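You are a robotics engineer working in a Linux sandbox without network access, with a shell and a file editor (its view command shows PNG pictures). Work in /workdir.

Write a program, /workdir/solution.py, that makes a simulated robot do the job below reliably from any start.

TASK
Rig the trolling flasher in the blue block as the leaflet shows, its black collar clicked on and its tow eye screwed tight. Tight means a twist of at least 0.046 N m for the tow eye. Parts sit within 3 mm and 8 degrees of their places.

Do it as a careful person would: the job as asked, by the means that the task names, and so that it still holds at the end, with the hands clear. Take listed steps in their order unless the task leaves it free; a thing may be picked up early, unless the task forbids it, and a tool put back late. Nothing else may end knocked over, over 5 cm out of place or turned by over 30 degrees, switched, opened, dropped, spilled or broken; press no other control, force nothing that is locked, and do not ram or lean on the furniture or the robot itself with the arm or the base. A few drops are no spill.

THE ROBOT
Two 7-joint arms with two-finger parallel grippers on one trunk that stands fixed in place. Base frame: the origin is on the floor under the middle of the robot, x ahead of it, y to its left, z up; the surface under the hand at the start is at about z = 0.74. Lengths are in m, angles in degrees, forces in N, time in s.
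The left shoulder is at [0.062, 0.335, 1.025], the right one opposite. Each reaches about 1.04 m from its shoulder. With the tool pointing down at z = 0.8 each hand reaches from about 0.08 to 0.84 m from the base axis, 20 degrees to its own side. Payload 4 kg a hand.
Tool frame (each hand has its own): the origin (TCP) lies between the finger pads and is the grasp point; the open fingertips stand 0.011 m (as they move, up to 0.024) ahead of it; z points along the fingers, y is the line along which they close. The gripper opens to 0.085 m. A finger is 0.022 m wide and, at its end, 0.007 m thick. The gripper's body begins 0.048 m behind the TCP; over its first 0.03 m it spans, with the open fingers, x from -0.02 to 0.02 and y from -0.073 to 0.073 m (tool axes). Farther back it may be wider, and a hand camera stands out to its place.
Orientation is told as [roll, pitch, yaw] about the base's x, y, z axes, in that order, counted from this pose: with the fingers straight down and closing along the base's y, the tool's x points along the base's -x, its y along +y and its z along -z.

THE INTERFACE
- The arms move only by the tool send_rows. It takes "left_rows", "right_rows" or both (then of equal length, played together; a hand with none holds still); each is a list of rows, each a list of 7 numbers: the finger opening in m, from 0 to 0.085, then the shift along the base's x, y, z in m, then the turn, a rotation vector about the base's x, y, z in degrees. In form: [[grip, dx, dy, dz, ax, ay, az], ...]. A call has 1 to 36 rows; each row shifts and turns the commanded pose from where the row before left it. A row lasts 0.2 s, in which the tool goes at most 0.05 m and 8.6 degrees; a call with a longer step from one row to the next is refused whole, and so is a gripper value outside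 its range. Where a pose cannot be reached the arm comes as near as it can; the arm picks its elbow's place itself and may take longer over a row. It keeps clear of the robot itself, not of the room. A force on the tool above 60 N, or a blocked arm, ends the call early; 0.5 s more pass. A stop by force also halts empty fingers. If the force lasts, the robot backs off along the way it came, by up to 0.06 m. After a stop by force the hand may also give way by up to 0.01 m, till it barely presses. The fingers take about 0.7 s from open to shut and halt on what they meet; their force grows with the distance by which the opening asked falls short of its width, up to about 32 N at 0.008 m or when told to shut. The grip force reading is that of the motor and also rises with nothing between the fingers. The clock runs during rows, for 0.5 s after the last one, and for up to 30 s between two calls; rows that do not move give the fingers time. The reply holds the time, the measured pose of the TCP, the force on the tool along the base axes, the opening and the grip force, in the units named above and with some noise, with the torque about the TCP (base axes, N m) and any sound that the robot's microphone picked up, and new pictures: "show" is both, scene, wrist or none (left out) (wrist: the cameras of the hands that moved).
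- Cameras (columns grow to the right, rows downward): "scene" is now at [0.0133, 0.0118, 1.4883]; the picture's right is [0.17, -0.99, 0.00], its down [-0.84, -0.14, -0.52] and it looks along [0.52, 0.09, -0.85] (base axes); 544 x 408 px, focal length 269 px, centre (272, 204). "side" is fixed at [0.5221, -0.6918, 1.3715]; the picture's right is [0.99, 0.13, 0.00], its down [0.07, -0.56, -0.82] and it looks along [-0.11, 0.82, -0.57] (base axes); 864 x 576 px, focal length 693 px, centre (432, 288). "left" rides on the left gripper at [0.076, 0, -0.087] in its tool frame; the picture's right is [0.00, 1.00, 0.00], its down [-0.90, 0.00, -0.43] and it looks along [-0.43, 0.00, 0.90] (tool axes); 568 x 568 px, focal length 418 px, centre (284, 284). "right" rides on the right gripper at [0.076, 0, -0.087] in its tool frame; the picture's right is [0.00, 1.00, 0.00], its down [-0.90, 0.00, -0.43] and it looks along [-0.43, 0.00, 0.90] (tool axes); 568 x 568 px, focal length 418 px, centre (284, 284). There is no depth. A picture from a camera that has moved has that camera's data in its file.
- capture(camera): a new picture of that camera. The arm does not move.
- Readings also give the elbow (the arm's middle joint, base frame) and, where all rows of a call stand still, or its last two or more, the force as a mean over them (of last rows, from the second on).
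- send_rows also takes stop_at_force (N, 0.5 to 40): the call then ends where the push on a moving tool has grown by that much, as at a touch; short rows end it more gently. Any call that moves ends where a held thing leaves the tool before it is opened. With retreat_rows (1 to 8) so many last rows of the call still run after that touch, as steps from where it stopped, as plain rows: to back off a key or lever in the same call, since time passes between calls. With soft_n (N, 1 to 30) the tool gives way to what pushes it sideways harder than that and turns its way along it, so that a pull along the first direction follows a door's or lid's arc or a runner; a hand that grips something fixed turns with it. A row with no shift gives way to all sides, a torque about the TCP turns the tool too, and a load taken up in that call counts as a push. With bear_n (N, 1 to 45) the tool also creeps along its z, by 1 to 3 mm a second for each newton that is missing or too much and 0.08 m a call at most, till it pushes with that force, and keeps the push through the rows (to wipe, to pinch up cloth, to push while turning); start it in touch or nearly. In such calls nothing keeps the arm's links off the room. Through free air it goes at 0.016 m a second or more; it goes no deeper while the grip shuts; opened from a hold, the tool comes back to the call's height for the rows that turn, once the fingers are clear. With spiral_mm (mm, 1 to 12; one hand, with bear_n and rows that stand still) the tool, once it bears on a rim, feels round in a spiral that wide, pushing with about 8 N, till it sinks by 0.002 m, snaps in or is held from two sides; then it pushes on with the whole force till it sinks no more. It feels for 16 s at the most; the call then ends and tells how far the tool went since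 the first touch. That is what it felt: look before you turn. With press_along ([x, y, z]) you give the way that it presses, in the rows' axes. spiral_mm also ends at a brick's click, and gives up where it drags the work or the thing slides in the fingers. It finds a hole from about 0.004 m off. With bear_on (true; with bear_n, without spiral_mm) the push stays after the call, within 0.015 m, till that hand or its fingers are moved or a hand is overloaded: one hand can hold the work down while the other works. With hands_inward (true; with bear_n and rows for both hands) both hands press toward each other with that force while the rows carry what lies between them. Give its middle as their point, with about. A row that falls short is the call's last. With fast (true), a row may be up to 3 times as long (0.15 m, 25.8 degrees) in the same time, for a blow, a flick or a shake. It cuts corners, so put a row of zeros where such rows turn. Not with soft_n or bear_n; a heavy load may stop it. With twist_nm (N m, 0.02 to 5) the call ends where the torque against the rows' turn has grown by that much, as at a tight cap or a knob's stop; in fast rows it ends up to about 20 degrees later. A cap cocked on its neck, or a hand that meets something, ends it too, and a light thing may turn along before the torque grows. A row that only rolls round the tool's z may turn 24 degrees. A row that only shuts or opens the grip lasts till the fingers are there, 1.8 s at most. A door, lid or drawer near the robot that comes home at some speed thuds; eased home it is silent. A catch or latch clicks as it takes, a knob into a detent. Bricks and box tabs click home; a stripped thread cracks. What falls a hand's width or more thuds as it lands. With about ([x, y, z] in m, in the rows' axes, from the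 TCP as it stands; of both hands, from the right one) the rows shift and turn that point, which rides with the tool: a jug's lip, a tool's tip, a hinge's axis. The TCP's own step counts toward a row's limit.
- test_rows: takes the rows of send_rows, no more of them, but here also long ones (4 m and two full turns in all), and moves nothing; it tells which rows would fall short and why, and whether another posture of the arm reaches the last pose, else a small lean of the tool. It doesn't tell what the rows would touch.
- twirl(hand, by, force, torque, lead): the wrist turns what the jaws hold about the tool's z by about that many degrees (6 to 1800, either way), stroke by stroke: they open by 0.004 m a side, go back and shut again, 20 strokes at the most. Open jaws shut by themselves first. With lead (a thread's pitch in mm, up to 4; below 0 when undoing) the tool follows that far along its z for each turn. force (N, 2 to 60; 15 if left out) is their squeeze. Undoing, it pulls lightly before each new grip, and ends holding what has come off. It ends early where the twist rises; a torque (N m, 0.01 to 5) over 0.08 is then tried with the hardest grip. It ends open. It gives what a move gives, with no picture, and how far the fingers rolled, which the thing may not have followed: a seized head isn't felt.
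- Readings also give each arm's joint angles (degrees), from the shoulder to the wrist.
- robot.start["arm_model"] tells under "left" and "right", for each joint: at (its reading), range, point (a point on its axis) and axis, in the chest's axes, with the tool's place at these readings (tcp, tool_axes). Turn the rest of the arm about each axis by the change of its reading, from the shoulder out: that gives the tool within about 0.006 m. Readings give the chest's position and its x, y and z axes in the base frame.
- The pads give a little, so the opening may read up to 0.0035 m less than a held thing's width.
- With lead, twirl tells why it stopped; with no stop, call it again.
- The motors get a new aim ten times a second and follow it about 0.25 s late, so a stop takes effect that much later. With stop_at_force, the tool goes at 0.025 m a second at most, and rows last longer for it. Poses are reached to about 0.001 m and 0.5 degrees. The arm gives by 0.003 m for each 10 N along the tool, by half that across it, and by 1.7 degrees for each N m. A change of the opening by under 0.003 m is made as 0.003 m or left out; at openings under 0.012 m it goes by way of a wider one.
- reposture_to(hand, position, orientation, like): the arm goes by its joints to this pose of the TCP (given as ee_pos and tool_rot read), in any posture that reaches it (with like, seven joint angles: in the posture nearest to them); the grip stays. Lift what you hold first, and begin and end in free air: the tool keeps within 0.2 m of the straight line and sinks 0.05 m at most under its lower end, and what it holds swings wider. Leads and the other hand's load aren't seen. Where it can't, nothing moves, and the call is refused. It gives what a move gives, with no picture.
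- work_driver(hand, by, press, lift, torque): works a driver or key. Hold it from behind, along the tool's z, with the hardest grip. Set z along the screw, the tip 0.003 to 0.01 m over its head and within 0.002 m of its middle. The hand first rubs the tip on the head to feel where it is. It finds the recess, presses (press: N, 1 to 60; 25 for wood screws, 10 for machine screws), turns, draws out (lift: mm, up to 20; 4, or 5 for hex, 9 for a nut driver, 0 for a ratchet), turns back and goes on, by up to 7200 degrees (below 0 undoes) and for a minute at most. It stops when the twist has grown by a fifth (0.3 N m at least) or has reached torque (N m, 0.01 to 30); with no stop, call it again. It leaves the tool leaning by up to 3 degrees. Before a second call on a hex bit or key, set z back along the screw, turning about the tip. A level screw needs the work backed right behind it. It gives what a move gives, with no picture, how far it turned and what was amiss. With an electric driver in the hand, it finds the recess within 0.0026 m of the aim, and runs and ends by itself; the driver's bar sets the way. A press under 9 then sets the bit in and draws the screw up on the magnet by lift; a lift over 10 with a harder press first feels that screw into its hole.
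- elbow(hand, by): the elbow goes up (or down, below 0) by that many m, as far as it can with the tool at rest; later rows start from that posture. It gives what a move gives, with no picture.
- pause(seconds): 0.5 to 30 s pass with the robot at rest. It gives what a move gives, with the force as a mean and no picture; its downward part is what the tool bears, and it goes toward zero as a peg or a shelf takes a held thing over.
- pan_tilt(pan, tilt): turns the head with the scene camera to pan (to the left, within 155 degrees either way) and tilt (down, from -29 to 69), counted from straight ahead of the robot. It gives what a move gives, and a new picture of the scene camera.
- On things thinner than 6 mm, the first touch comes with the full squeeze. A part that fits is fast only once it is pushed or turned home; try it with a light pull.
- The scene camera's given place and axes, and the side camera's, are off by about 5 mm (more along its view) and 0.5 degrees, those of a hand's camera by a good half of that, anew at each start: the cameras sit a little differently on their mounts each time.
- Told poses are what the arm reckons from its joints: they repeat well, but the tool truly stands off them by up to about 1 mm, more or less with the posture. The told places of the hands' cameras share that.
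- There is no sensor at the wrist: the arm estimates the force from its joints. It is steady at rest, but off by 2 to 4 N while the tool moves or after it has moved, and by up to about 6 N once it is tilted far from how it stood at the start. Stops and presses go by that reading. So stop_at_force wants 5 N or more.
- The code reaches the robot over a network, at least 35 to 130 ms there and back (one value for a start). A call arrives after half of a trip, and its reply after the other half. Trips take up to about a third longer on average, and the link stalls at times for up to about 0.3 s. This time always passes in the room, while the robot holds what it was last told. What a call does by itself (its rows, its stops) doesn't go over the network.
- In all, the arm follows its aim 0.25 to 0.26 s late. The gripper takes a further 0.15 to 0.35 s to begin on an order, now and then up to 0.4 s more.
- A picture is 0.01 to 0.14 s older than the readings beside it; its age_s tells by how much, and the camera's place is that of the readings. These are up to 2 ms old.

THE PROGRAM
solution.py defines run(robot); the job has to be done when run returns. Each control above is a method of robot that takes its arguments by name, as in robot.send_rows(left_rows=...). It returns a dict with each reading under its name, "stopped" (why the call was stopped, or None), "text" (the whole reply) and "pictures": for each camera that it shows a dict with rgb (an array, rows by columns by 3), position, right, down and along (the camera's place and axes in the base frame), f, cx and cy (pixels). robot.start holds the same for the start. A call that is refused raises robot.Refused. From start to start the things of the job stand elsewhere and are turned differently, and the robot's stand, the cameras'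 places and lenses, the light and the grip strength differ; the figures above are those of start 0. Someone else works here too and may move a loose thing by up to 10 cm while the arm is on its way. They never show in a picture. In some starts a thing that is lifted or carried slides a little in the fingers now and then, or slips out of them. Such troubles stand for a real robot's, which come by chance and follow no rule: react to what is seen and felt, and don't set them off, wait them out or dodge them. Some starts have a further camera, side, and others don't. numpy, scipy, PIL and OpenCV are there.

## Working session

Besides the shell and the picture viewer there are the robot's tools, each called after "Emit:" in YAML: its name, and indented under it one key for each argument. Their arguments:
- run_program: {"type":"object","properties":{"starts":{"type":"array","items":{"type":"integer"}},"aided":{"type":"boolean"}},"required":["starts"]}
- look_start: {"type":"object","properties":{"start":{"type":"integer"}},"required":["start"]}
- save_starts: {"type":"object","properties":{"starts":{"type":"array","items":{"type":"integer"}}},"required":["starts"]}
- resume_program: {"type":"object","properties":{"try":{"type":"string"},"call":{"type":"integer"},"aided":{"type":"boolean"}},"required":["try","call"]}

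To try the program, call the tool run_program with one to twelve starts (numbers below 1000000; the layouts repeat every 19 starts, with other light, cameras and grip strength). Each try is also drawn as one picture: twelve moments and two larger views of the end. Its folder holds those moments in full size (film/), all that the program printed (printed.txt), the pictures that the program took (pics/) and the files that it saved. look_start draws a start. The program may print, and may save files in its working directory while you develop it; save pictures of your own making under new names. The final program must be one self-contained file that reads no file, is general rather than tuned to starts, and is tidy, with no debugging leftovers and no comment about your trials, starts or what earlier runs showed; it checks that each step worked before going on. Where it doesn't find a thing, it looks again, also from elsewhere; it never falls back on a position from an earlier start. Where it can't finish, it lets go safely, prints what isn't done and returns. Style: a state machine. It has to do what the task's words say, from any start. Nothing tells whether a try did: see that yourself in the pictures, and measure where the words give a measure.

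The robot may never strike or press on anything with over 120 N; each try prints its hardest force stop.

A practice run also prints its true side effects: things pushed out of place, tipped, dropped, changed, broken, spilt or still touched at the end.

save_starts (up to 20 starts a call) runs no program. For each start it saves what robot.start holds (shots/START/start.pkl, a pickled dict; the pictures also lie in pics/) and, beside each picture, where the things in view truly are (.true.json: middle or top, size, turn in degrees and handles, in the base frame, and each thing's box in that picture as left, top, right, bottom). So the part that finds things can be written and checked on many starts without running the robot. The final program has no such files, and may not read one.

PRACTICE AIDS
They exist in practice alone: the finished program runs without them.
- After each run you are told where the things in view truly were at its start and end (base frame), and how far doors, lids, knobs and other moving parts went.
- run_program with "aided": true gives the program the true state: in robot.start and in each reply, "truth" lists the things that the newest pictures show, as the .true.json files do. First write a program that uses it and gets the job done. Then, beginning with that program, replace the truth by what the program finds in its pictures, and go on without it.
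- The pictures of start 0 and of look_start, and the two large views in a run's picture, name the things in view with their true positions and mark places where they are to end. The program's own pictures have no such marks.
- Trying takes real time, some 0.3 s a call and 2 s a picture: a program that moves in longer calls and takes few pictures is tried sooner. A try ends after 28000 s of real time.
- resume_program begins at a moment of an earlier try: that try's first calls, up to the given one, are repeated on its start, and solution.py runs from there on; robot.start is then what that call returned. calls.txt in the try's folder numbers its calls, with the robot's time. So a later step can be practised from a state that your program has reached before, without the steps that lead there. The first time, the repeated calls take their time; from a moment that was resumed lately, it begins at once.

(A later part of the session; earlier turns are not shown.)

View /tmp/scenes0.png

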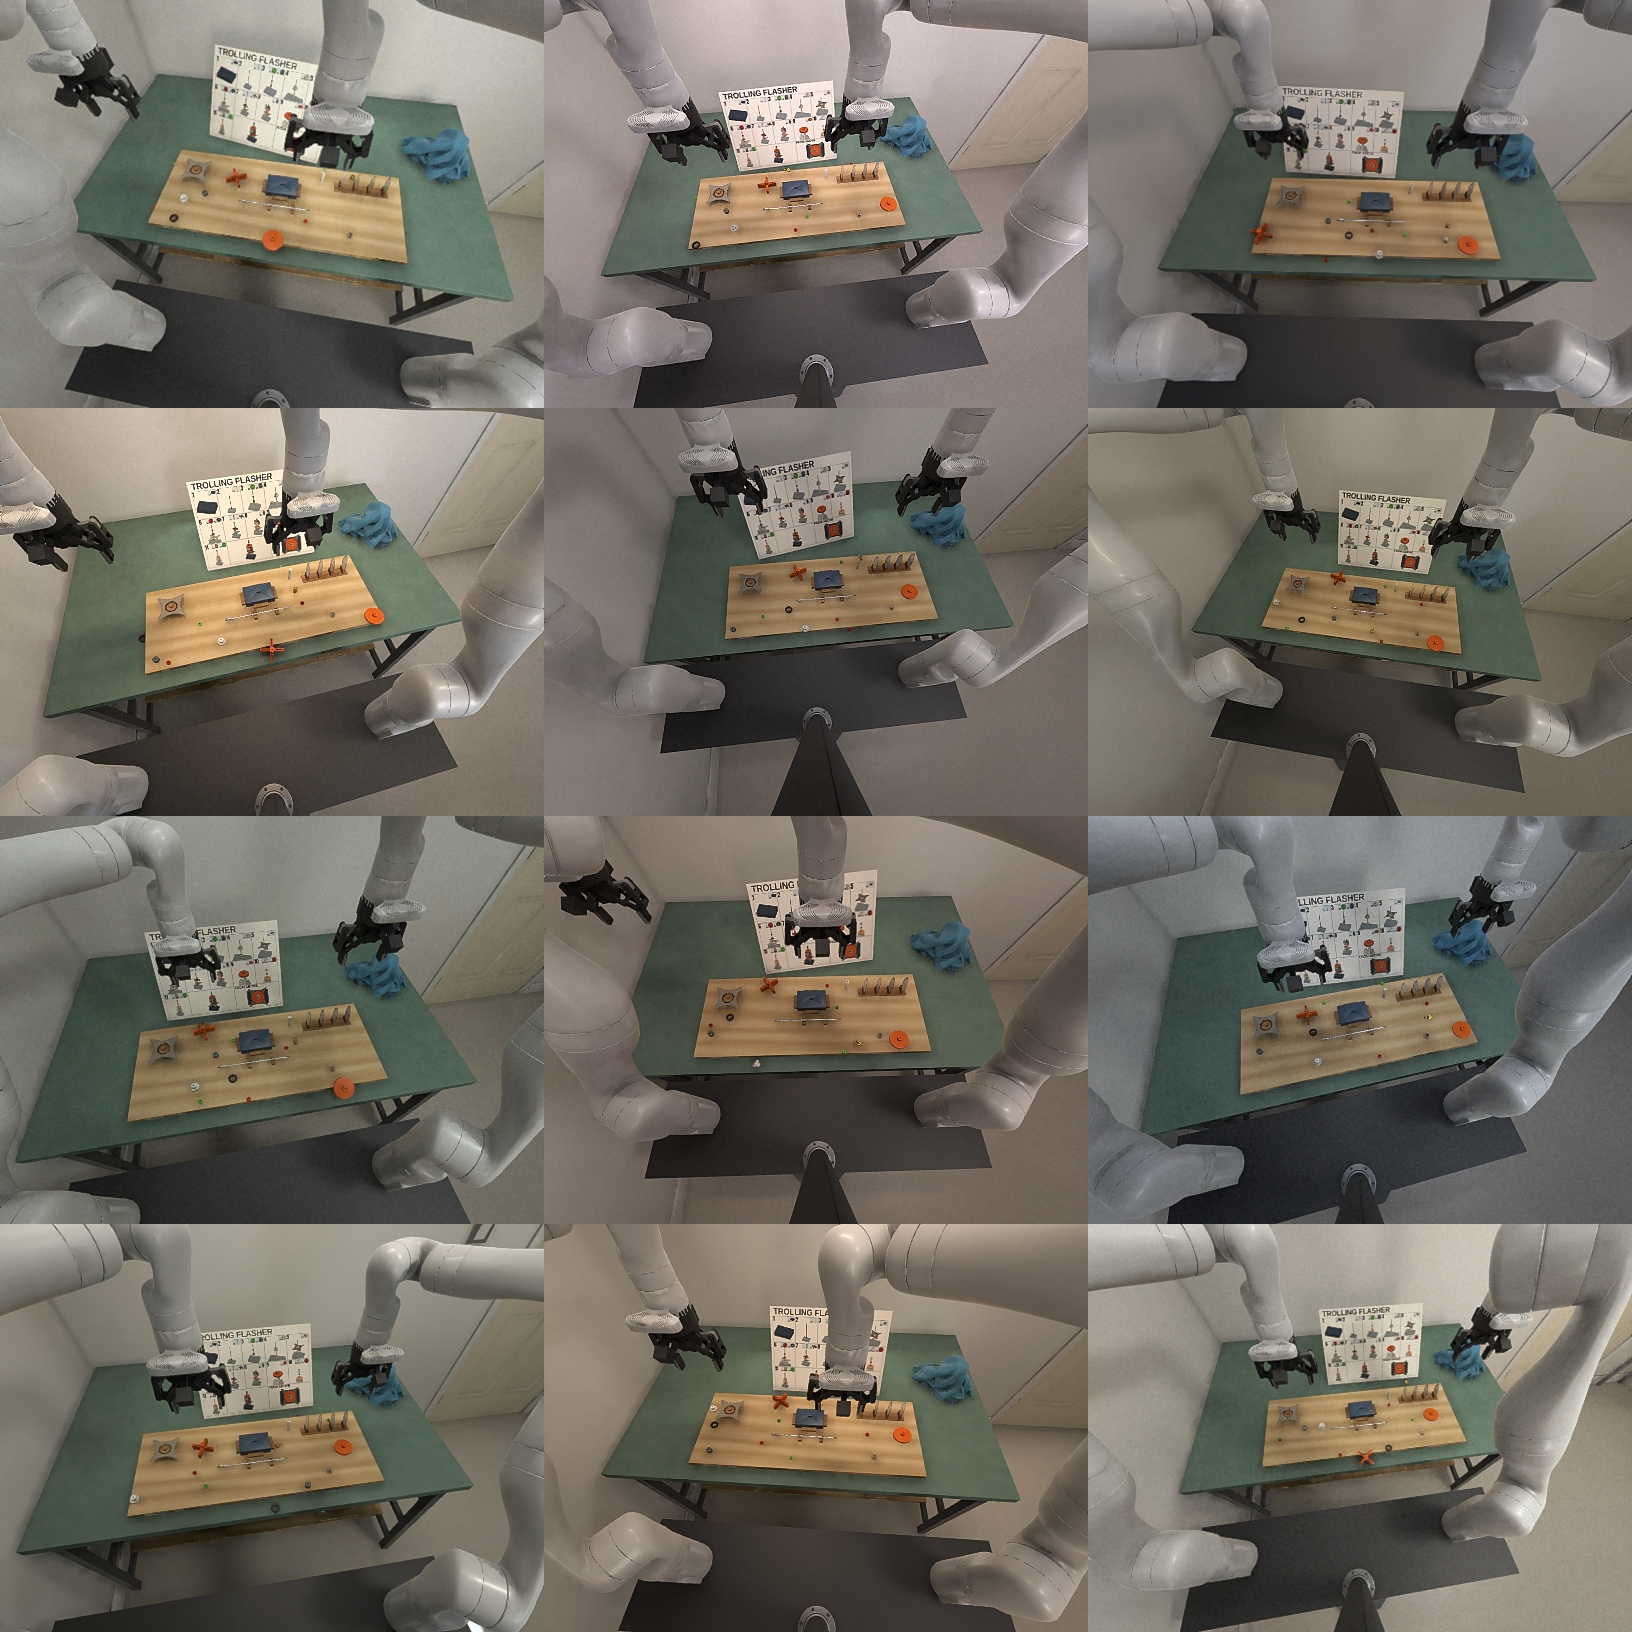

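```bash
cd /workdir; cat > /tmp/tab.py <<'E'
import json,glob
for s in range(19):
    d=json.load(open(f'shots/{s}/pics/000_scene.true.json'))
    print('--',s)
    print('; '.join(f"{t['name'].replace(' ','_')} {t['centre'][0]:.3f},{t['centre'][1]:.3f},{t['centre'][2]:.3f} y{t['yaw']:.0f}"+(f" T{t['tilt']}" if t['tilt']>1 else '') for t in sorted(d['things'],key=lambda t:t['name'])))
E
python3 /tmp/tab.py; python3 -c "
import json
S={}
for s in range(19):
    for t in json.load(open(f'/workdir/shots/{s}/pics/000_scene.true.json'))['things']:
        S.setdefault(t['name'],set()).add((tuple(t['size']),tuple(sorted(set(t)-{'box'}))))
for k,v in S.items(): print(k,v)
"
```

```text
-- 0
core_tube 0.575,-0.065,0.783 y-90; disc_star 0.540,0.350,0.779 y-90; flasher_shaft 0.450,0.074,0.772 y0 T90; green_rig_bead 0.575,0.446,0.746 y-15 T90; green_rig_bead 0.619,-0.070,0.763 y88; keel_weight 0.462,0.298,0.766 y-41; leaf_carrier 0.536,0.213,0.775 y-64; leaf_hood 0.340,0.059,0.767 y-125; nose_cone 0.390,-0.160,0.766 y-90; red_rig_bead 0.397,0.446,0.746 y-178 T90; red_rig_bead 0.416,-0.028,0.763 y78; rotor_leaf 0.561,-0.125,0.804 y0; rotor_leaf 0.561,-0.170,0.804 y0; rotor_leaf 0.561,-0.215,0.804 y0; rotor_leaf 0.561,-0.260,0.804 y0; star_bush 0.433,0.359,0.767 y-77
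-- 1
core_tube 0.575,-0.115,0.783 y-90; disc_star 0.540,0.300,0.779 y-90; flasher_shaft 0.450,0.024,0.772 y0 T90; green_rig_bead 0.551,0.400,0.745 y19; green_rig_bead 0.406,-0.022,0.763 y-86; keel_weight 0.464,0.270,0.766 y75; leaf_carrier 0.563,0.120,0.775 y-177; leaf_hood 0.423,-0.330,0.767 y-134; nose_cone 0.390,-0.210,0.766 y-90; red_rig_bead 0.358,0.023,0.763 y0; red_rig_bead 0.648,-0.238,0.745 y-165; rotor_leaf 0.561,-0.175,0.804 y0; rotor_leaf 0.561,-0.220,0.804 y0; rotor_leaf 0.561,-0.265,0.804 y0; rotor_leaf 0.561,-0.310,0.804 y0; star_bush 0.391,0.238,0.767 y97
-- 2
core_tube 0.575,-0.165,0.783 y-90; disc_star 0.540,0.250,0.779 y-90; flasher_shaft 0.450,-0.026,0.772 y0 T90; green_rig_bead 0.531,0.050,0.763 y-44; green_rig_bead 0.406,-0.135,0.763 y108; keel_weight 0.449,0.114,0.766 y41; leaf_carrier 0.395,0.320,0.775 y-103; leaf_hood 0.376,-0.328,0.767 y177; nose_cone 0.390,-0.260,0.766 y-90; red_rig_bead 0.322,0.111,0.745 y-58; red_rig_bead 0.418,-0.030,0.763 y-165; rotor_leaf 0.561,-0.225,0.804 y0; rotor_leaf 0.561,-0.270,0.804 y0; rotor_leaf 0.561,-0.315,0.804 y0; rotor_leaf 0.561,-0.360,0.804 y0; star_bush 0.337,-0.052,0.767 y-133
-- 3
core_tube 0.575,-0.215,0.783 y-90; disc_star 0.540,0.200,0.779 y-90; flasher_shaft 0.450,-0.076,0.772 y0 T90; green_rig_bead 0.460,0.118,0.763 y136; green_rig_bead 0.646,-0.203,0.745 y43; keel_weight 0.368,0.255,0.766 y-40; leaf_carrier 0.315,-0.085,0.769 y-12 T21; leaf_hood 0.354,-0.441,0.767 y40; nose_cone 0.390,-0.310,0.766 y-90; red_rig_bead 0.351,0.220,0.763 y151; red_rig_bead 0.459,-0.227,0.763 y17; rotor_leaf 0.561,-0.275,0.804 y0; rotor_leaf 0.561,-0.320,0.804 y0; rotor_leaf 0.561,-0.365,0.804 y0; rotor_leaf 0.561,-0.410,0.804 y0; star_bush 0.382,0.058,0.767 y158
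-- 4
core_tube 0.475,-0.215,0.783 y-90; disc_star 0.440,0.200,0.779 y-90; flasher_shaft 0.350,-0.076,0.772 y0 T90; green_rig_bead 0.304,0.158,0.763 y-151; green_rig_bead 0.508,-0.158,0.763 y57; keel_weight 0.264,0.260,0.766 y13; leaf_carrier 0.471,0.019,0.775 y-159; leaf_hood 0.349,-0.392,0.767 y46; nose_cone 0.290,-0.310,0.766 y-90; red_rig_bead 0.228,-0.149,0.745 y-116; red_rig_bead 0.265,-0.106,0.763 y-90; rotor_leaf 0.461,-0.275,0.804 y0; rotor_leaf 0.461,-0.320,0.804 y0; rotor_leaf 0.461,-0.365,0.804 y0; rotor_leaf 0.461,-0.410,0.804 y0; star_bush 0.244,0.011,0.767 y142
-- 5
core_tube 0.525,-0.065,0.783 y-90; disc_star 0.490,0.350,0.779 y-90; flasher_shaft 0.400,0.074,0.772 y0 T90; green_rig_bead 0.290,0.337,0.763 y68; green_rig_bead 0.542,-0.023,0.763 y5; keel_weight 0.357,0.166,0.766 y32; leaf_carrier 0.553,0.188,0.775 y-16; leaf_hood 0.311,-0.226,0.767 y-122; nose_cone 0.340,-0.160,0.766 y-90; red_rig_bead 0.289,-0.028,0.763 y-124; red_rig_bead 0.472,-0.175,0.763 y83; rotor_leaf 0.511,-0.125,0.804 y0; rotor_leaf 0.511,-0.170,0.804 y0; rotor_leaf 0.511,-0.215,0.804 y0; rotor_leaf 0.511,-0.260,0.804 y0; star_bush 0.396,0.415,0.767 y-178
-- 6
core_tube 0.525,-0.165,0.783 y-90; disc_star 0.490,0.250,0.779 y-90; flasher_shaft 0.400,-0.026,0.772 y0 T90; green_rig_bead 0.305,0.140,0.763 y-51; green_rig_bead 0.495,0.032,0.763 y-90; keel_weight 0.447,0.090,0.766 y5; leaf_carrier 0.546,0.124,0.775 y-80; leaf_hood 0.275,-0.277,0.763 y1 T29; nose_cone 0.340,-0.260,0.766 y-90; red_rig_bead 0.289,0.004,0.763 y-118; red_rig_bead 0.437,-0.136,0.763 y-171; rotor_leaf 0.511,-0.225,0.804 y0; rotor_leaf 0.511,-0.270,0.804 y0; rotor_leaf 0.511,-0.315,0.804 y0; rotor_leaf 0.511,-0.360,0.804 y0; star_bush 0.352,0.157,0.767 y86
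-- 7
core_tube 0.475,-0.115,0.783 y-90; disc_star 0.440,0.300,0.779 y-90; flasher_shaft 0.350,0.024,0.772 y0 T90; green_rig_bead 0.238,-0.089,0.763 y-26; green_rig_bead 0.399,-0.078,0.763 y81; keel_weight 0.311,0.343,0.766 y65; leaf_carrier 0.493,0.162,0.775 y-56; leaf_hood 0.275,-0.271,0.767 y15; nose_cone 0.290,-0.210,0.766 y-90; red_rig_bead 0.343,0.350,0.763 y-161; red_rig_bead 0.489,-0.048,0.763 y-167; rotor_leaf 0.461,-0.175,0.804 y0; rotor_leaf 0.461,-0.220,0.804 y0; rotor_leaf 0.461,-0.265,0.804 y0; rotor_leaf 0.461,-0.310,0.804 y0; star_bush 0.210,0.188,0.750 y142 T121
-- 8
core_tube 0.475,-0.215,0.783 y-90; disc_star 0.440,0.200,0.779 y-90; flasher_shaft 0.350,-0.076,0.772 y0 T90; green_rig_bead 0.495,0.001,0.763 y25; green_rig_bead 0.531,-0.224,0.763 y67; keel_weight 0.356,0.228,0.766 y151; leaf_carrier 0.455,0.065,0.775 y-90; leaf_hood 0.287,-0.434,0.767 y-166; nose_cone 0.290,-0.310,0.766 y-90; red_rig_bead 0.257,-0.140,0.763 y46; red_rig_bead 0.410,-0.356,0.763 y-23; rotor_leaf 0.461,-0.275,0.804 y0; rotor_leaf 0.461,-0.320,0.804 y0; rotor_leaf 0.461,-0.365,0.804 y0; rotor_leaf 0.461,-0.410,0.804 y0; star_bush 0.283,0.054,0.767 y145
-- 9
core_tube 0.625,-0.165,0.783 y-90; disc_star 0.590,0.250,0.779 y-90; flasher_shaft 0.500,-0.026,0.772 y0 T90; green_rig_bead 0.443,0.121,0.763 y105; green_rig_bead 0.647,-0.318,0.763 y-73; keel_weight 0.400,-0.181,0.766 y133; leaf_carrier 0.583,0.130,0.775 y-109; leaf_hood 0.522,-0.332,0.767 y-133; nose_cone 0.440,-0.260,0.765 y-90; red_rig_bead 0.495,0.156,0.763 y49; red_rig_bead 0.697,-0.216,0.745 y-178; rotor_leaf 0.611,-0.225,0.804 y0; rotor_leaf 0.611,-0.270,0.804 y0; rotor_leaf 0.611,-0.315,0.804 y0; rotor_leaf 0.611,-0.360,0.804 y0; star_bush 0.432,0.325,0.767 y-100
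-- 10
core_tube 0.575,-0.065,0.783 y-90; disc_star 0.540,0.350,0.779 y-90; flasher_shaft 0.450,0.074,0.772 y0 T90; green_rig_bead 0.514,0.170,0.763 y-171; green_rig_bead 0.371,0.109,0.763 y71; keel_weight 0.380,0.381,0.766 y-37; leaf_carrier 0.598,0.176,0.775 y-120; leaf_hood 0.481,-0.262,0.767 y57; nose_cone 0.390,-0.160,0.766 y-90; red_rig_bead 0.420,0.215,0.763 y-175; red_rig_bead 0.475,-0.142,0.763 y171; rotor_leaf 0.561,-0.125,0.804 y0; rotor_leaf 0.561,-0.170,0.804 y0; rotor_leaf 0.561,-0.215,0.804 y0; rotor_leaf 0.561,-0.260,0.804 y0; star_bush 0.552,0.419,0.767 y96
-- 11
core_tube 0.575,-0.215,0.783 y-90; disc_star 0.540,0.200,0.779 y-90; flasher_shaft 0.450,-0.076,0.772 y0 T90; green_rig_bead 0.435,0.232,0.763 y-30; green_rig_bead 0.455,-0.291,0.763 y-14; keel_weight 0.472,0.139,0.766 y-98; leaf_carrier 0.317,-0.078,0.768 y-48 T27; leaf_hood 0.469,-0.372,0.767 y-37; nose_cone 0.390,-0.310,0.766 y-90; red_rig_bead 0.341,0.012,0.763 y-132; red_rig_bead 0.539,-0.211,0.763 y55; rotor_leaf 0.561,-0.275,0.804 y0; rotor_leaf 0.561,-0.320,0.804 y0; rotor_leaf 0.561,-0.365,0.804 y0; rotor_leaf 0.561,-0.410,0.804 y0; star_bush 0.472,0.072,0.767 y102
-- 12
core_tube 0.525,-0.065,0.783 y-90; disc_star 0.490,0.350,0.779 y-90; flasher_shaft 0.400,0.074,0.772 y0 T90; green_rig_bead 0.408,0.301,0.763 y24; green_rig_bead 0.407,-0.135,0.763 y-104; keel_weight 0.566,0.413,0.766 y47; leaf_carrier 0.331,0.427,0.775 y113; leaf_hood 0.424,-0.276,0.767 y106; nose_cone 0.340,-0.160,0.766 y-90; red_rig_bead 0.511,0.435,0.763 y-141; red_rig_bead 0.558,0.057,0.763 y2; rotor_leaf 0.511,-0.125,0.804 y0; rotor_leaf 0.511,-0.170,0.804 y0; rotor_leaf 0.511,-0.215,0.804 y0; rotor_leaf 0.511,-0.260,0.804 y0; star_bush 0.306,0.334,0.767 y-34
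-- 13
core_tube 0.475,-0.165,0.783 y-90; disc_star 0.440,0.250,0.779 y-90; flasher_shaft 0.350,-0.026,0.772 y0 T90; green_rig_bead 0.354,0.208,0.763 y-58; green_rig_bead 0.503,-0.076,0.763 y164; keel_weight 0.241,-0.060,0.766 y90; leaf_carrier 0.424,0.107,0.775 y-170; leaf_hood 0.378,-0.380,0.767 y101; nose_cone 0.290,-0.260,0.765 y-90; red_rig_bead 0.279,0.257,0.763 y-71; red_rig_bead 0.522,-0.120,0.763 y-64; rotor_leaf 0.461,-0.225,0.804 y0; rotor_leaf 0.461,-0.270,0.804 y0; rotor_leaf 0.461,-0.315,0.804 y0; rotor_leaf 0.461,-0.360,0.804 y0; star_bush 0.317,0.305,0.767 y-23
-- 14
core_tube 0.475,-0.215,0.783 y-90; disc_star 0.440,0.200,0.779 y-90; flasher_shaft 0.350,-0.076,0.772 y0 T90; green_rig_bead 0.383,-0.007,0.763 y78; green_rig_bead 0.288,-0.031,0.763 y137; keel_weight 0.253,-0.231,0.766 y121; leaf_carrier 0.488,0.071,0.775 y38; leaf_hood 0.251,-0.392,0.767 y-112; nose_cone 0.290,-0.310,0.765 y-90; red_rig_bead 0.371,0.218,0.763 y6; red_rig_bead 0.499,-0.024,0.763 y148; rotor_leaf 0.461,-0.275,0.804 y0; rotor_leaf 0.461,-0.320,0.804 y0; rotor_leaf 0.461,-0.365,0.804 y0; rotor_leaf 0.461,-0.410,0.804 y0; star_bush 0.317,0.333,0.750 y-68 T121
-- 15
core_tube 0.625,-0.215,0.783 y-90; disc_star 0.590,0.200,0.779 y-90; flasher_shaft 0.500,-0.076,0.772 y0 T90; green_rig_bead 0.390,0.156,0.763 y115; green_rig_bead 0.663,-0.173,0.763 y-137; keel_weight 0.416,0.287,0.766 y-103; leaf_carrier 0.591,0.023,0.775 y-177; leaf_hood 0.405,-0.151,0.767 y51; nose_cone 0.440,-0.310,0.766 y-90; red_rig_bead 0.499,0.073,0.763 y25; red_rig_bead 0.513,-0.311,0.763 y116; rotor_leaf 0.611,-0.275,0.804 y0; rotor_leaf 0.611,-0.320,0.804 y0; rotor_leaf 0.611,-0.365,0.804 y0; rotor_leaf 0.611,-0.410,0.804 y0; star_bush 0.490,0.182,0.767 y59
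-- 16
core_tube 0.475,-0.165,0.783 y-90; disc_star 0.440,0.250,0.779 y-90; flasher_shaft 0.350,-0.026,0.772 y0 T90; green_rig_bead 0.228,0.305,0.745 y165; green_rig_bead 0.417,-0.267,0.763 y-54; keel_weight 0.249,-0.055,0.766 y-79; leaf_carrier 0.455,0.115,0.775 y-90; leaf_hood 0.229,-0.181,0.765 y-178 T35; nose_cone 0.290,-0.260,0.765 y-90; red_rig_bead 0.336,0.320,0.763 y-47; red_rig_bead 0.296,-0.040,0.763 y15; rotor_leaf 0.461,-0.225,0.804 y0; rotor_leaf 0.461,-0.270,0.804 y0; rotor_leaf 0.461,-0.315,0.804 y0; rotor_leaf 0.461,-0.360,0.804 y0; star_bush 0.319,0.203,0.767 y94
-- 17
core_tube 0.525,-0.115,0.783 y-90; disc_star 0.490,0.300,0.779 y-90; flasher_shaft 0.400,0.024,0.772 y0 T90; green_rig_bead 0.310,0.160,0.763 y-54; green_rig_bead 0.562,0.005,0.763 y-148; keel_weight 0.291,0.105,0.766 y102; leaf_carrier 0.289,0.230,0.775 y89; leaf_hood 0.336,-0.326,0.767 y-80; nose_cone 0.340,-0.210,0.765 y-90; red_rig_bead 0.399,0.346,0.763 y119; red_rig_bead 0.557,-0.221,0.763 y8; rotor_leaf 0.511,-0.175,0.804 y0; rotor_leaf 0.511,-0.220,0.804 y0; rotor_leaf 0.511,-0.265,0.804 y0; rotor_leaf 0.511,-0.310,0.804 y0; star_bush 0.290,0.016,0.767 y121
-- 18
core_tube 0.525,-0.065,0.783 y-90; disc_star 0.490,0.350,0.779 y-90; flasher_shaft 0.400,0.074,0.772 y0 T90; green_rig_bead 0.294,0.319,0.763 y123; green_rig_bead 0.471,-0.092,0.763 y-45; keel_weight 0.317,0.431,0.766 y-28; leaf_carrier 0.542,0.227,0.775 y-117; leaf_hood 0.312,-0.271,0.767 y89; nose_cone 0.340,-0.160,0.766 y-90; red_rig_bead 0.388,0.353,0.763 y-158; red_rig_bead 0.412,-0.063,0.763 y-78; rotor_leaf 0.511,-0.125,0.804 y0; rotor_leaf 0.511,-0.170,0.804 y0; rotor_leaf 0.511,-0.215,0.804 y0; rotor_leaf 0.511,-0.260,0.804 y0; star_bush 0.348,0.219,0.767 y19
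keel weight {((0.018, 0.017, 0.016), ('centre', 'foot_top_z', 'name', 'size', 'tilt', 'yaw'))}
green rig bead {((0.013, 0.013, 0.01), ('centre', 'foot_top_z', 'name', 'size', 'tilt', 'yaw'))}
star bush {((0.026, 0.026, 0.018), ('centre', 'foot_top_z', 'name', 'size', 'tilt', 'yaw'))}
disc star {((0.089, 0.089, 0.001), ('centre', 'foot_top_z', 'name', 'size', 'tilt', 'yaw'))}
red rig bead {((0.013, 0.013, 0.01), ('centre', 'foot_top_z', 'name', 'size', 'tilt', 'yaw'))}
leaf carrier {((0.071, 0.071, 0.034), ('centre', 'foot_top_z', 'name', 'size', 'tilt', 'yaw'))}
core tube {((0.011, 0.011, 0.051), ('centre', 'foot_top_z', 'name', 'size', 'tilt', 'yaw'))}
rotor leaf {((0.031, 0.001, 0.08), ('centre', 'foot_top_z', 'name', 'size', 'tilt', 'yaw'))}
leaf hood {((0.062, 0.062, 0.019), ('centre', 'foot_top_z', 'name', 'size', 'tilt', 'yaw'))}
nose cone {((0.02, 0.019, 0.015), ('centre', 'foot_top_z', 'name', 'size', 'tilt', 'yaw'))}
flasher shaft {((0.012, 0.01, 0.223), ('centre', 'foot_top_z', 'name', 'size', 'tilt', 'yaw'))}
```

```bash
cd /workdir; mkdir -p dev; cat > dev/tri.py <<'E'
import numpy as np, json
def ray(c,u,v):
    d=np.array(c['along'])+np.array(c['right'])*(u-c['cx'])/c['f']+np.array(c['down'])*(v-c['cy'])/c['f']
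    return np.array(c['position']),d/np.linalg.norm(d)
def tri(rays):
    A=np.zeros((3,3));b=np.zeros(3)
    for o,d in rays:
        M=np.eye(3)-np.outer(d,d);A+=M;b+=M@o
    return np.linalg.solve(A,b)
if __name__=='__main__':
    sc=json.load(open('start0/pics/000_scene.json'));si=json.load(open('start0/pics/000_side.json'));r=json.load(open('start0/pics/000_right.json'));l=json.load(open('start0/pics/000_left.json'))
    print(tri([ray(sc,213,44),ray(si,769,111)]))
    print(tri([ray(sc,210,137),ray(si,633,250)]))
    print(tri([ray(r,268,399),ray(si,619,397)]))
    print(tri([ray(l,222,405),ray(si,633,250)]))
E
python3 dev/tri.py
```

```text
[0.88899961 0.36073477 1.00679167]
[0.73405997 0.38064246 0.73841949]
[ 0.66020317 -0.0436556   0.77030926]
[0.73516161 0.36783836 0.75126107]
```

```bash
cd /workdir; cat > dev/lib0.py <<'E'
import numpy as np, json, pickle
from scipy.spatial.transform import Rotation as Rot
R0=np.diag([-1.,1.,-1.])
def rpy(r,p,y): return Rot.from_euler('xyz',[r,p,y],degrees=True).as_matrix()@R0
CAM=np.array([0.076,0,-0.087])
class Arm:
    def __init__(s,robot,name):
        s.robot=robot;s.name=name;s.take(robot.start);s.p=s.mp.copy();s.R=s.mR.copy();s.g=robot.start[name+'_opening'];s.g=min(s.g,0.085)
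    def take(s,r):
        s.r=r;s.mp=np.array(r[s.name+'_ee_pos']);s.mR=rpy(*r[s.name+'_tool_rot']);s.F=np.array(r[s.name+'_force']);s.open=r[s.name+'_opening']
    def go(s,p=None,R=None,g=None,step=0.04,astep=8,still=0,**k):
        p=s.p if p is None else np.array(p,float);R=s.R if R is None else R;g=s.g if g is None else g
        rv=Rot.from_matrix(R@s.R.T).as_rotvec(degrees=True);d=p-s.p
        n=max(1,int(np.ceil(np.linalg.norm(d)/step)),int(np.ceil(np.linalg.norm(rv)/astep)))
        rows=[[g,*(d/n),*(rv/n)] for i in range(n)]+[[g,0,0,0,0,0,0]]*still
        while rows:
            r=s.robot.send_rows(**{s.name+'_rows':rows[:36]},**k);rows=rows[36:];s.take(r)
            if r['stopped']: break
        s.g=g
        if r['stopped']: print('STOP',r['stopped']);s.p=s.mp.copy();s.R=s.mR.copy()
        else: s.p=p;s.R=R
        return r
    def log(s,tag=''):
        r=s.r;n=s.name
        print(tag,n,'t',r['t'],r[n+'_ee_pos'],r[n+'_tool_rot'],'F',r[n+'_force'],'M',r[n+'_moment'],'o',r[n+'_opening'],r[n+'_finger_force'],'q',r[n+'_joint angles'],'err',np.round((s.mp-s.p)*1000,1),r['stopped'])
    def cap(s): return s.robot.capture(camera=s.name)
E
cat > dev/e1.py <<'E'
def run(robot):
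    L=Arm(robot,'left');Rt=Arm(robot,'right')
    print(robot.start.keys())
    Rt.go([0.4,-0.35,1.08]);print(Rt.r['text'])
    bl=np.array([0.735,0.37,0.75]);br=np.array([0.66,-0.044,0.75]);tl=np.array([0.889,0.345,1.007])
    ex=br-bl;ey=tl-bl;n=np.cross(ex,ey);n/=np.linalg.norm(n);print(n)
    R=rpy(0,-34.5,-10)
    along=R@np.array([-0.43,0,0.9]);print(along)
    for v in (0.68,0.40,0.14):
        for u in (0.15,0.38,0.62,0.85):
            c=bl+u*ex+v*ey
            cam=c+n*0.16+ey/np.linalg.norm(ey)*0.025
            L.go(cam-R@CAM,R,0.085);L.log();r=L.cap()
    print(r.keys(),r['text'])
E
cat dev/lib0.py dev/e1.py > solution.py
```

```text
(no output)
```

Emit:
run_program:
  starts: [0]
  aided: true

```text
start 0: the program ran to its end; ended at 26 s after 25 calls; force stops 0; side effects: none; picture: runs/002_start0/film.png
truly, at the start (base frame, m): keel weight middle [0.462, 0.298, 0.766], turned -41.0 degrees; green rig bead middle [0.575, 0.446, 0.746], turned -15.0 degrees; star bush middle [0.433, 0.359, 0.767], turned -77.0 degrees; disc star middle [0.54, 0.35, 0.779], turned -90.0 degrees; red rig bead middle [0.397, 0.446, 0.746], turned -178.0 degrees; leaf carrier middle [0.536, 0.213, 0.775], turned -64.0 degrees; core tube middle [0.575, -0.065, 0.783], turned -90.0 degrees; rotor leaf middle [0.561, -0.125, 0.804], turned 0.0 degrees; rotor leaf middle [0.561, -0.17, 0.804], turned 0.0 degrees; rotor leaf middle [0.561, -0.215, 0.804], turned 0.0 degrees; rotor leaf middle [0.561, -0.26, 0.804], turned 0.0 degrees; leaf hood middle [0.34, 0.059, 0.767], turned -125.0 degrees; red rig bead middle [0.416, -0.028, 0.763], turned 78.0 degrees; nose cone middle [0.39, -0.16, 0.766], turned -90.0 degrees; green rig bead middle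 [0.619, -0.07, 0.763], turned 88.0 degrees; flasher shaft middle [0.45, 0.074, 0.772], turned 0.0 degrees
truly, at the end (base frame, m): keel weight middle [0.462, 0.298, 0.766], turned -41.0 degrees; star bush middle [0.433, 0.359, 0.767], turned -77.0 degrees; disc star middle [0.54, 0.35, 0.779], turned -90.0 degrees; leaf carrier middle [0.536, 0.213, 0.775], turned -64.0 degrees; core tube middle [0.575, -0.065, 0.783], turned -90.0 degrees; rotor leaf middle [0.561, -0.125, 0.804], turned 0.0 degrees; rotor leaf middle [0.561, -0.17, 0.804], turned 0.0 degrees; rotor leaf middle [0.561, -0.215, 0.804], turned 0.0 degrees; rotor leaf middle [0.561, -0.26, 0.804], turned 0.0 degrees; leaf hood middle [0.34, 0.059, 0.767], turned -125.0 degrees; red rig bead middle [0.416, -0.028, 0.763], turned 78.0 degrees; nose cone middle [0.39, -0.16, 0.766], turned -90.0 degrees; green rig bead middle [0.619, -0.07, 0.763], turned 88.0 degrees; flasher shaft middle [0.45, 0.074, 0.772], turned 0.0 degrees; star collar middle [0.361, 0.366, 0.762], turned -118.0 degrees; tow eye middle [0.603, -0.163, 0.764], turned -116.0 degrees
tion: [0.0, -0.0, 1.0247]
chest axes: [[1.0, 0.0, 0.0], [0.0, 1.0, 0.0], [0.0, 0.0, 1.0]]
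head pan, tilt: [9.7, 58.4]
[-0.8411635   0.15238469  0.51886691]
[ 0.85101165 -0.15005631 -0.49815889]
 left t 6.3 [0.8169, 0.294, 1.0017] [-0.2, -34.2, -9.9] F [-0.3, -1.4, -1.1] M [0.14, -0.26, 0.05] o 0.0852 0.1 q [19.5, 45.9, 42.0, 63.8, -49.2, 50.9, -143.3] err [-0.   0.2  1.2] None
 left t 7.8 [0.7997, 0.1984, 1.0007] [0.1, -34.4, -10.0] F [0.3, -1.1, -0.1] M [0.09, -0.17, 0.02] o 0.0852 0.0 q [31.6, 45.7, 46.3, 66.7, -47.3, 48.2, -152.1] err [ 0.  -0.1  0.2] None
 left t 9.8 [0.782, 0.1007, 1.0018] [0.0, -34.4, -10.0] F [0.8, -0.7, -1.0] M [-0.04, -0.08, -0.11] o 0.0852 0.1 q [42.0, 47.7, 49.9, 64.3, -43.9, 48.6, -164.0] err [0.3 1.5 1.3] None
 left t 11.3 [0.764, 0.0046, 1.0009] [0.1, -34.4, -10.1] F [-0.8, -0.5, 0.0] M [-0.02, -0.19, -0.01] o 0.0852 0.2 q [50.5, 52.5, 55.5, 57.4, -43.3, 52.7, -175.6] err [-0.4  0.6  0.4] None
 left t 14.4 [0.7747, 0.3004, 0.9295] [0.1, -34.4, -10.0] F [-0.3, -0.4, -1.6] M [0.03, -0.23, 0.07] o 0.0852 0.1 q [20.2, 43.8, 36.8, 81.5, -56.4, 36.9, -129.7] err [ 0.9 -0.4  1. ] None
 left t 15.7 [0.7572, 0.2054, 0.9294] [0.2, -34.4, -10.0] F [-1.1, -0.3, -1.5] M [-0.01, -0.31, -0.02] o 0.0852 0.0 q [33.5, 44.0, 41.7, 83.7, -54.5, 34.2, -140.2] err [ 0.7 -0.1  0.9] None
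 left t 17.7 [0.7396, 0.1072, 0.9288] [0.0, -34.4, -10.0] F [-0.4, -2.1, 0.4] M [0.21, -0.11, 0.12] o 0.0852 0.1 q [45.8, 46.6, 46.8, 81.7, -50.9, 34.5, -153.7] err [1.1 1.  0.3] None
 left t 19.2 [0.7219, 0.0117, 0.9286] [0.1, -34.4, -10.1] F [-0.4, -1.6, -1.1] M [0.15, -0.29, 0.03] o 0.0852 0.0 q [56.1, 51.4, 52.5, 75.5, -47.5, 38.4, -168.2] err [0.6 0.7 0.1] None
 left t 21.5 [0.7347, 0.3076, 0.8621] [-0.1, -34.5, -10.0] F [0.5, -1.3, -0.6] M [0.06, -0.05, -0.13] o 0.0852 0.1 q [13.2, 43.0, 23.1, 93.9, -66.5, 22.9, -112.6] err [1.  0.3 0.4] None
 left t 23.5 [0.7182, 0.2124, 0.8611] [0.0, -34.4, -10.0] F [-1.5, -0.8, -0.9] M [-0.01, -0.32, 0.01] o 0.0852 0.0 q [27.2, 42.9, 27.3, 96.0, -64.3, 18.8, -124.6] err [ 1.7  0.4 -0.6] None
 left t 24.8 [0.6993, 0.1139, 0.8614] [0.2, -34.4, -10.0] F [-1.0, -0.9, 0.0] M [0.22, -0.32, 0.03] o 0.0852 0.1 q [44.0, 45.8, 36.9, 94.2, -59.8, 20.0, -141.7] err [ 0.8  1.2 -0.3] None
 left t 26.1 [0.6827, 0.0185, 0.8606] [0.2, -34.3, -10.0] F [-0.7, -0.9, -0.5] M [0.12, -0.2, 0.0] o 0.0852 0.0 q [58.1, 51.8, 47.1, 88.0, -55.3, 25.8, -159.4] err [ 1.5  1.  -1.1] None
dict_keys(['stopped', 'text', 'taken', 'truth', 'pictures']) taken
```

```bash
cd /workdir; ls runs/002_start0 runs/002_start0/*/; cat runs/002_start0/calls.txt | head -8; head -c 1500 runs/002_start0/printed.txt; python3 -c "
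from PIL import Image
import glob
fs=sorted(glob.glob('runs/002_start0/pics/*_left.png'))[-12:]
print(fs)
for k in range(3):
    W=Image.new('RGB',(568*4,430))
    for i in range(4):
        W.paste(Image.open(fs[k*4+i]).rotate(180).crop((0,138,568,568)),(568*i,0))
    W.save(f'/tmp/leaf{k}.png')
"
```

```text
runs/002_start0:
calls.txt
film
film.png
pics
printed.txt
solution.py

runs/002_start0/film/:
00_0s.png
01_0s.png
02_6s.png
03_6s.png
04_11s.png
05_11s.png
06_18s.png
07_18s.png
08_24s.png
09_24s.png
10_26s.png
11_26s.png

runs/002_start0/pics/:
000_left.json
000_left.png
000_right.json
000_right.png
000_scene.json
000_scene.png
000_side.json
000_side.png
004_left.json
004_left.png
006_left.json
006_left.png
008_left.json
008_left.png
010_left.json
010_left.png
013_left.json
013_left.png
015_left.json
015_left.png
018_left.json
018_left.png
020_left.json
020_left.png
022_left.json
022_left.png
025_left.json
025_left.png
027_left.json
027_left.png
029_left.json
029_left.png
1 3.7 s send_rows
2 6.3 s send_rows
3 6.4 s capture
4 7.8 s send_rows
5 7.8 s capture
6 9.8 s send_rows
7 9.9 s capture
8 11.3 s send_rows
dict_keys(['stopped', 'text', 't', 'left_ee_pos', 'left_tool_rot', 'left_force', 'left_moment', 'left_opening', 'left_finger_force', 'left_joint angles', 'left_elbow', 'right_ee_pos', 'right_tool_rot', 'right_force', 'right_moment', 'right_opening', 'right_finger_force', 'right_joint angles', 'right_elbow', 'chest position', 'chest axes', 'head pan, tilt', 'truth', 'pictures', 'arm_model'])
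t: 3.7
left_ee_pos: [0.4566, 0.4447, 1.0637]
left_tool_rot: [0.0, 0.0, 0.0]
left_force: [-0.2, -0.2, -0.3]
left_moment: [0.01, -0.05, -0.03]
left_opening: 0.0852
left_finger_force: 0.1
left_joint angles: [26.1, 20.0, 60.0, 87.9, -17.4, 82.1, -145.1]
left_elbow: [0.198, 0.272, 1.4179]
right_ee_pos: [0.4007, -0.3507, 1.0802]
right_tool_rot: [0.1, 0.0, 0.0]
right_force: [-0.5, 1.4, 1.9]
right_moment: [-0.19, 0.03, 0.13]
right_opening: 0.0852
right_finger_force: 0.1
right_joint angles: [-51.5, 9.1, -55.3, 94.4, 7.5, 80.4, 175.3]
right_elbow: [0.0919, -0.3831, 1.4408]
right joints allow a turn about the tool's z of: [350.0, 0.0]
chest position: [0.0, -0.0, 1.0247]
chest axes: [[1.0, 0.0, 0.0], [0.0, 1.0, 0.0], [0.0, 0.0, 1.0]]
head pan, tilt: [9.7, 58.4]
[-0.8411635   0.15238469  0.51886691]
[ 0.85101165 -0.15005631 -0.49815889]
 left t 6.3 [0.8169, 0.294, 1.0017] [-0.2, -34.2, -9.9] F [-0.3, -1.4, -1.1] M [0.14, -0.26, 0.05] o 0.0852 0.1 q [19.5, 45.9, 42.0, 63.8, -49.2, 50.9, -143.3] err [-0.   0.2  1.2] None
 left t 7.8 [0.7997, 0.1984, 1.0007] [0.1, -34.4, -10.0] F [0.3, -1.1, -0.1] M [0.09['runs/002_start0/pics/004_left.png', 'runs/002_start0/pics/006_left.png', 'runs/002_start0/pics/008_left.png', 'runs/002_start0/pics/010_left.png', 'runs/002_start0/pics/013_left.png', 'runs/002_start0/pics/015_left.png', 'runs/002_start0/pics/018_left.png', 'runs/002_start0/pics/020_left.png', 'runs/002_start0/pics/022_left.png', 'runs/002_start0/pics/025_left.png', 'runs/002_start0/pics/027_left.png', 'runs/002_start0/pics/029_left.png']
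```

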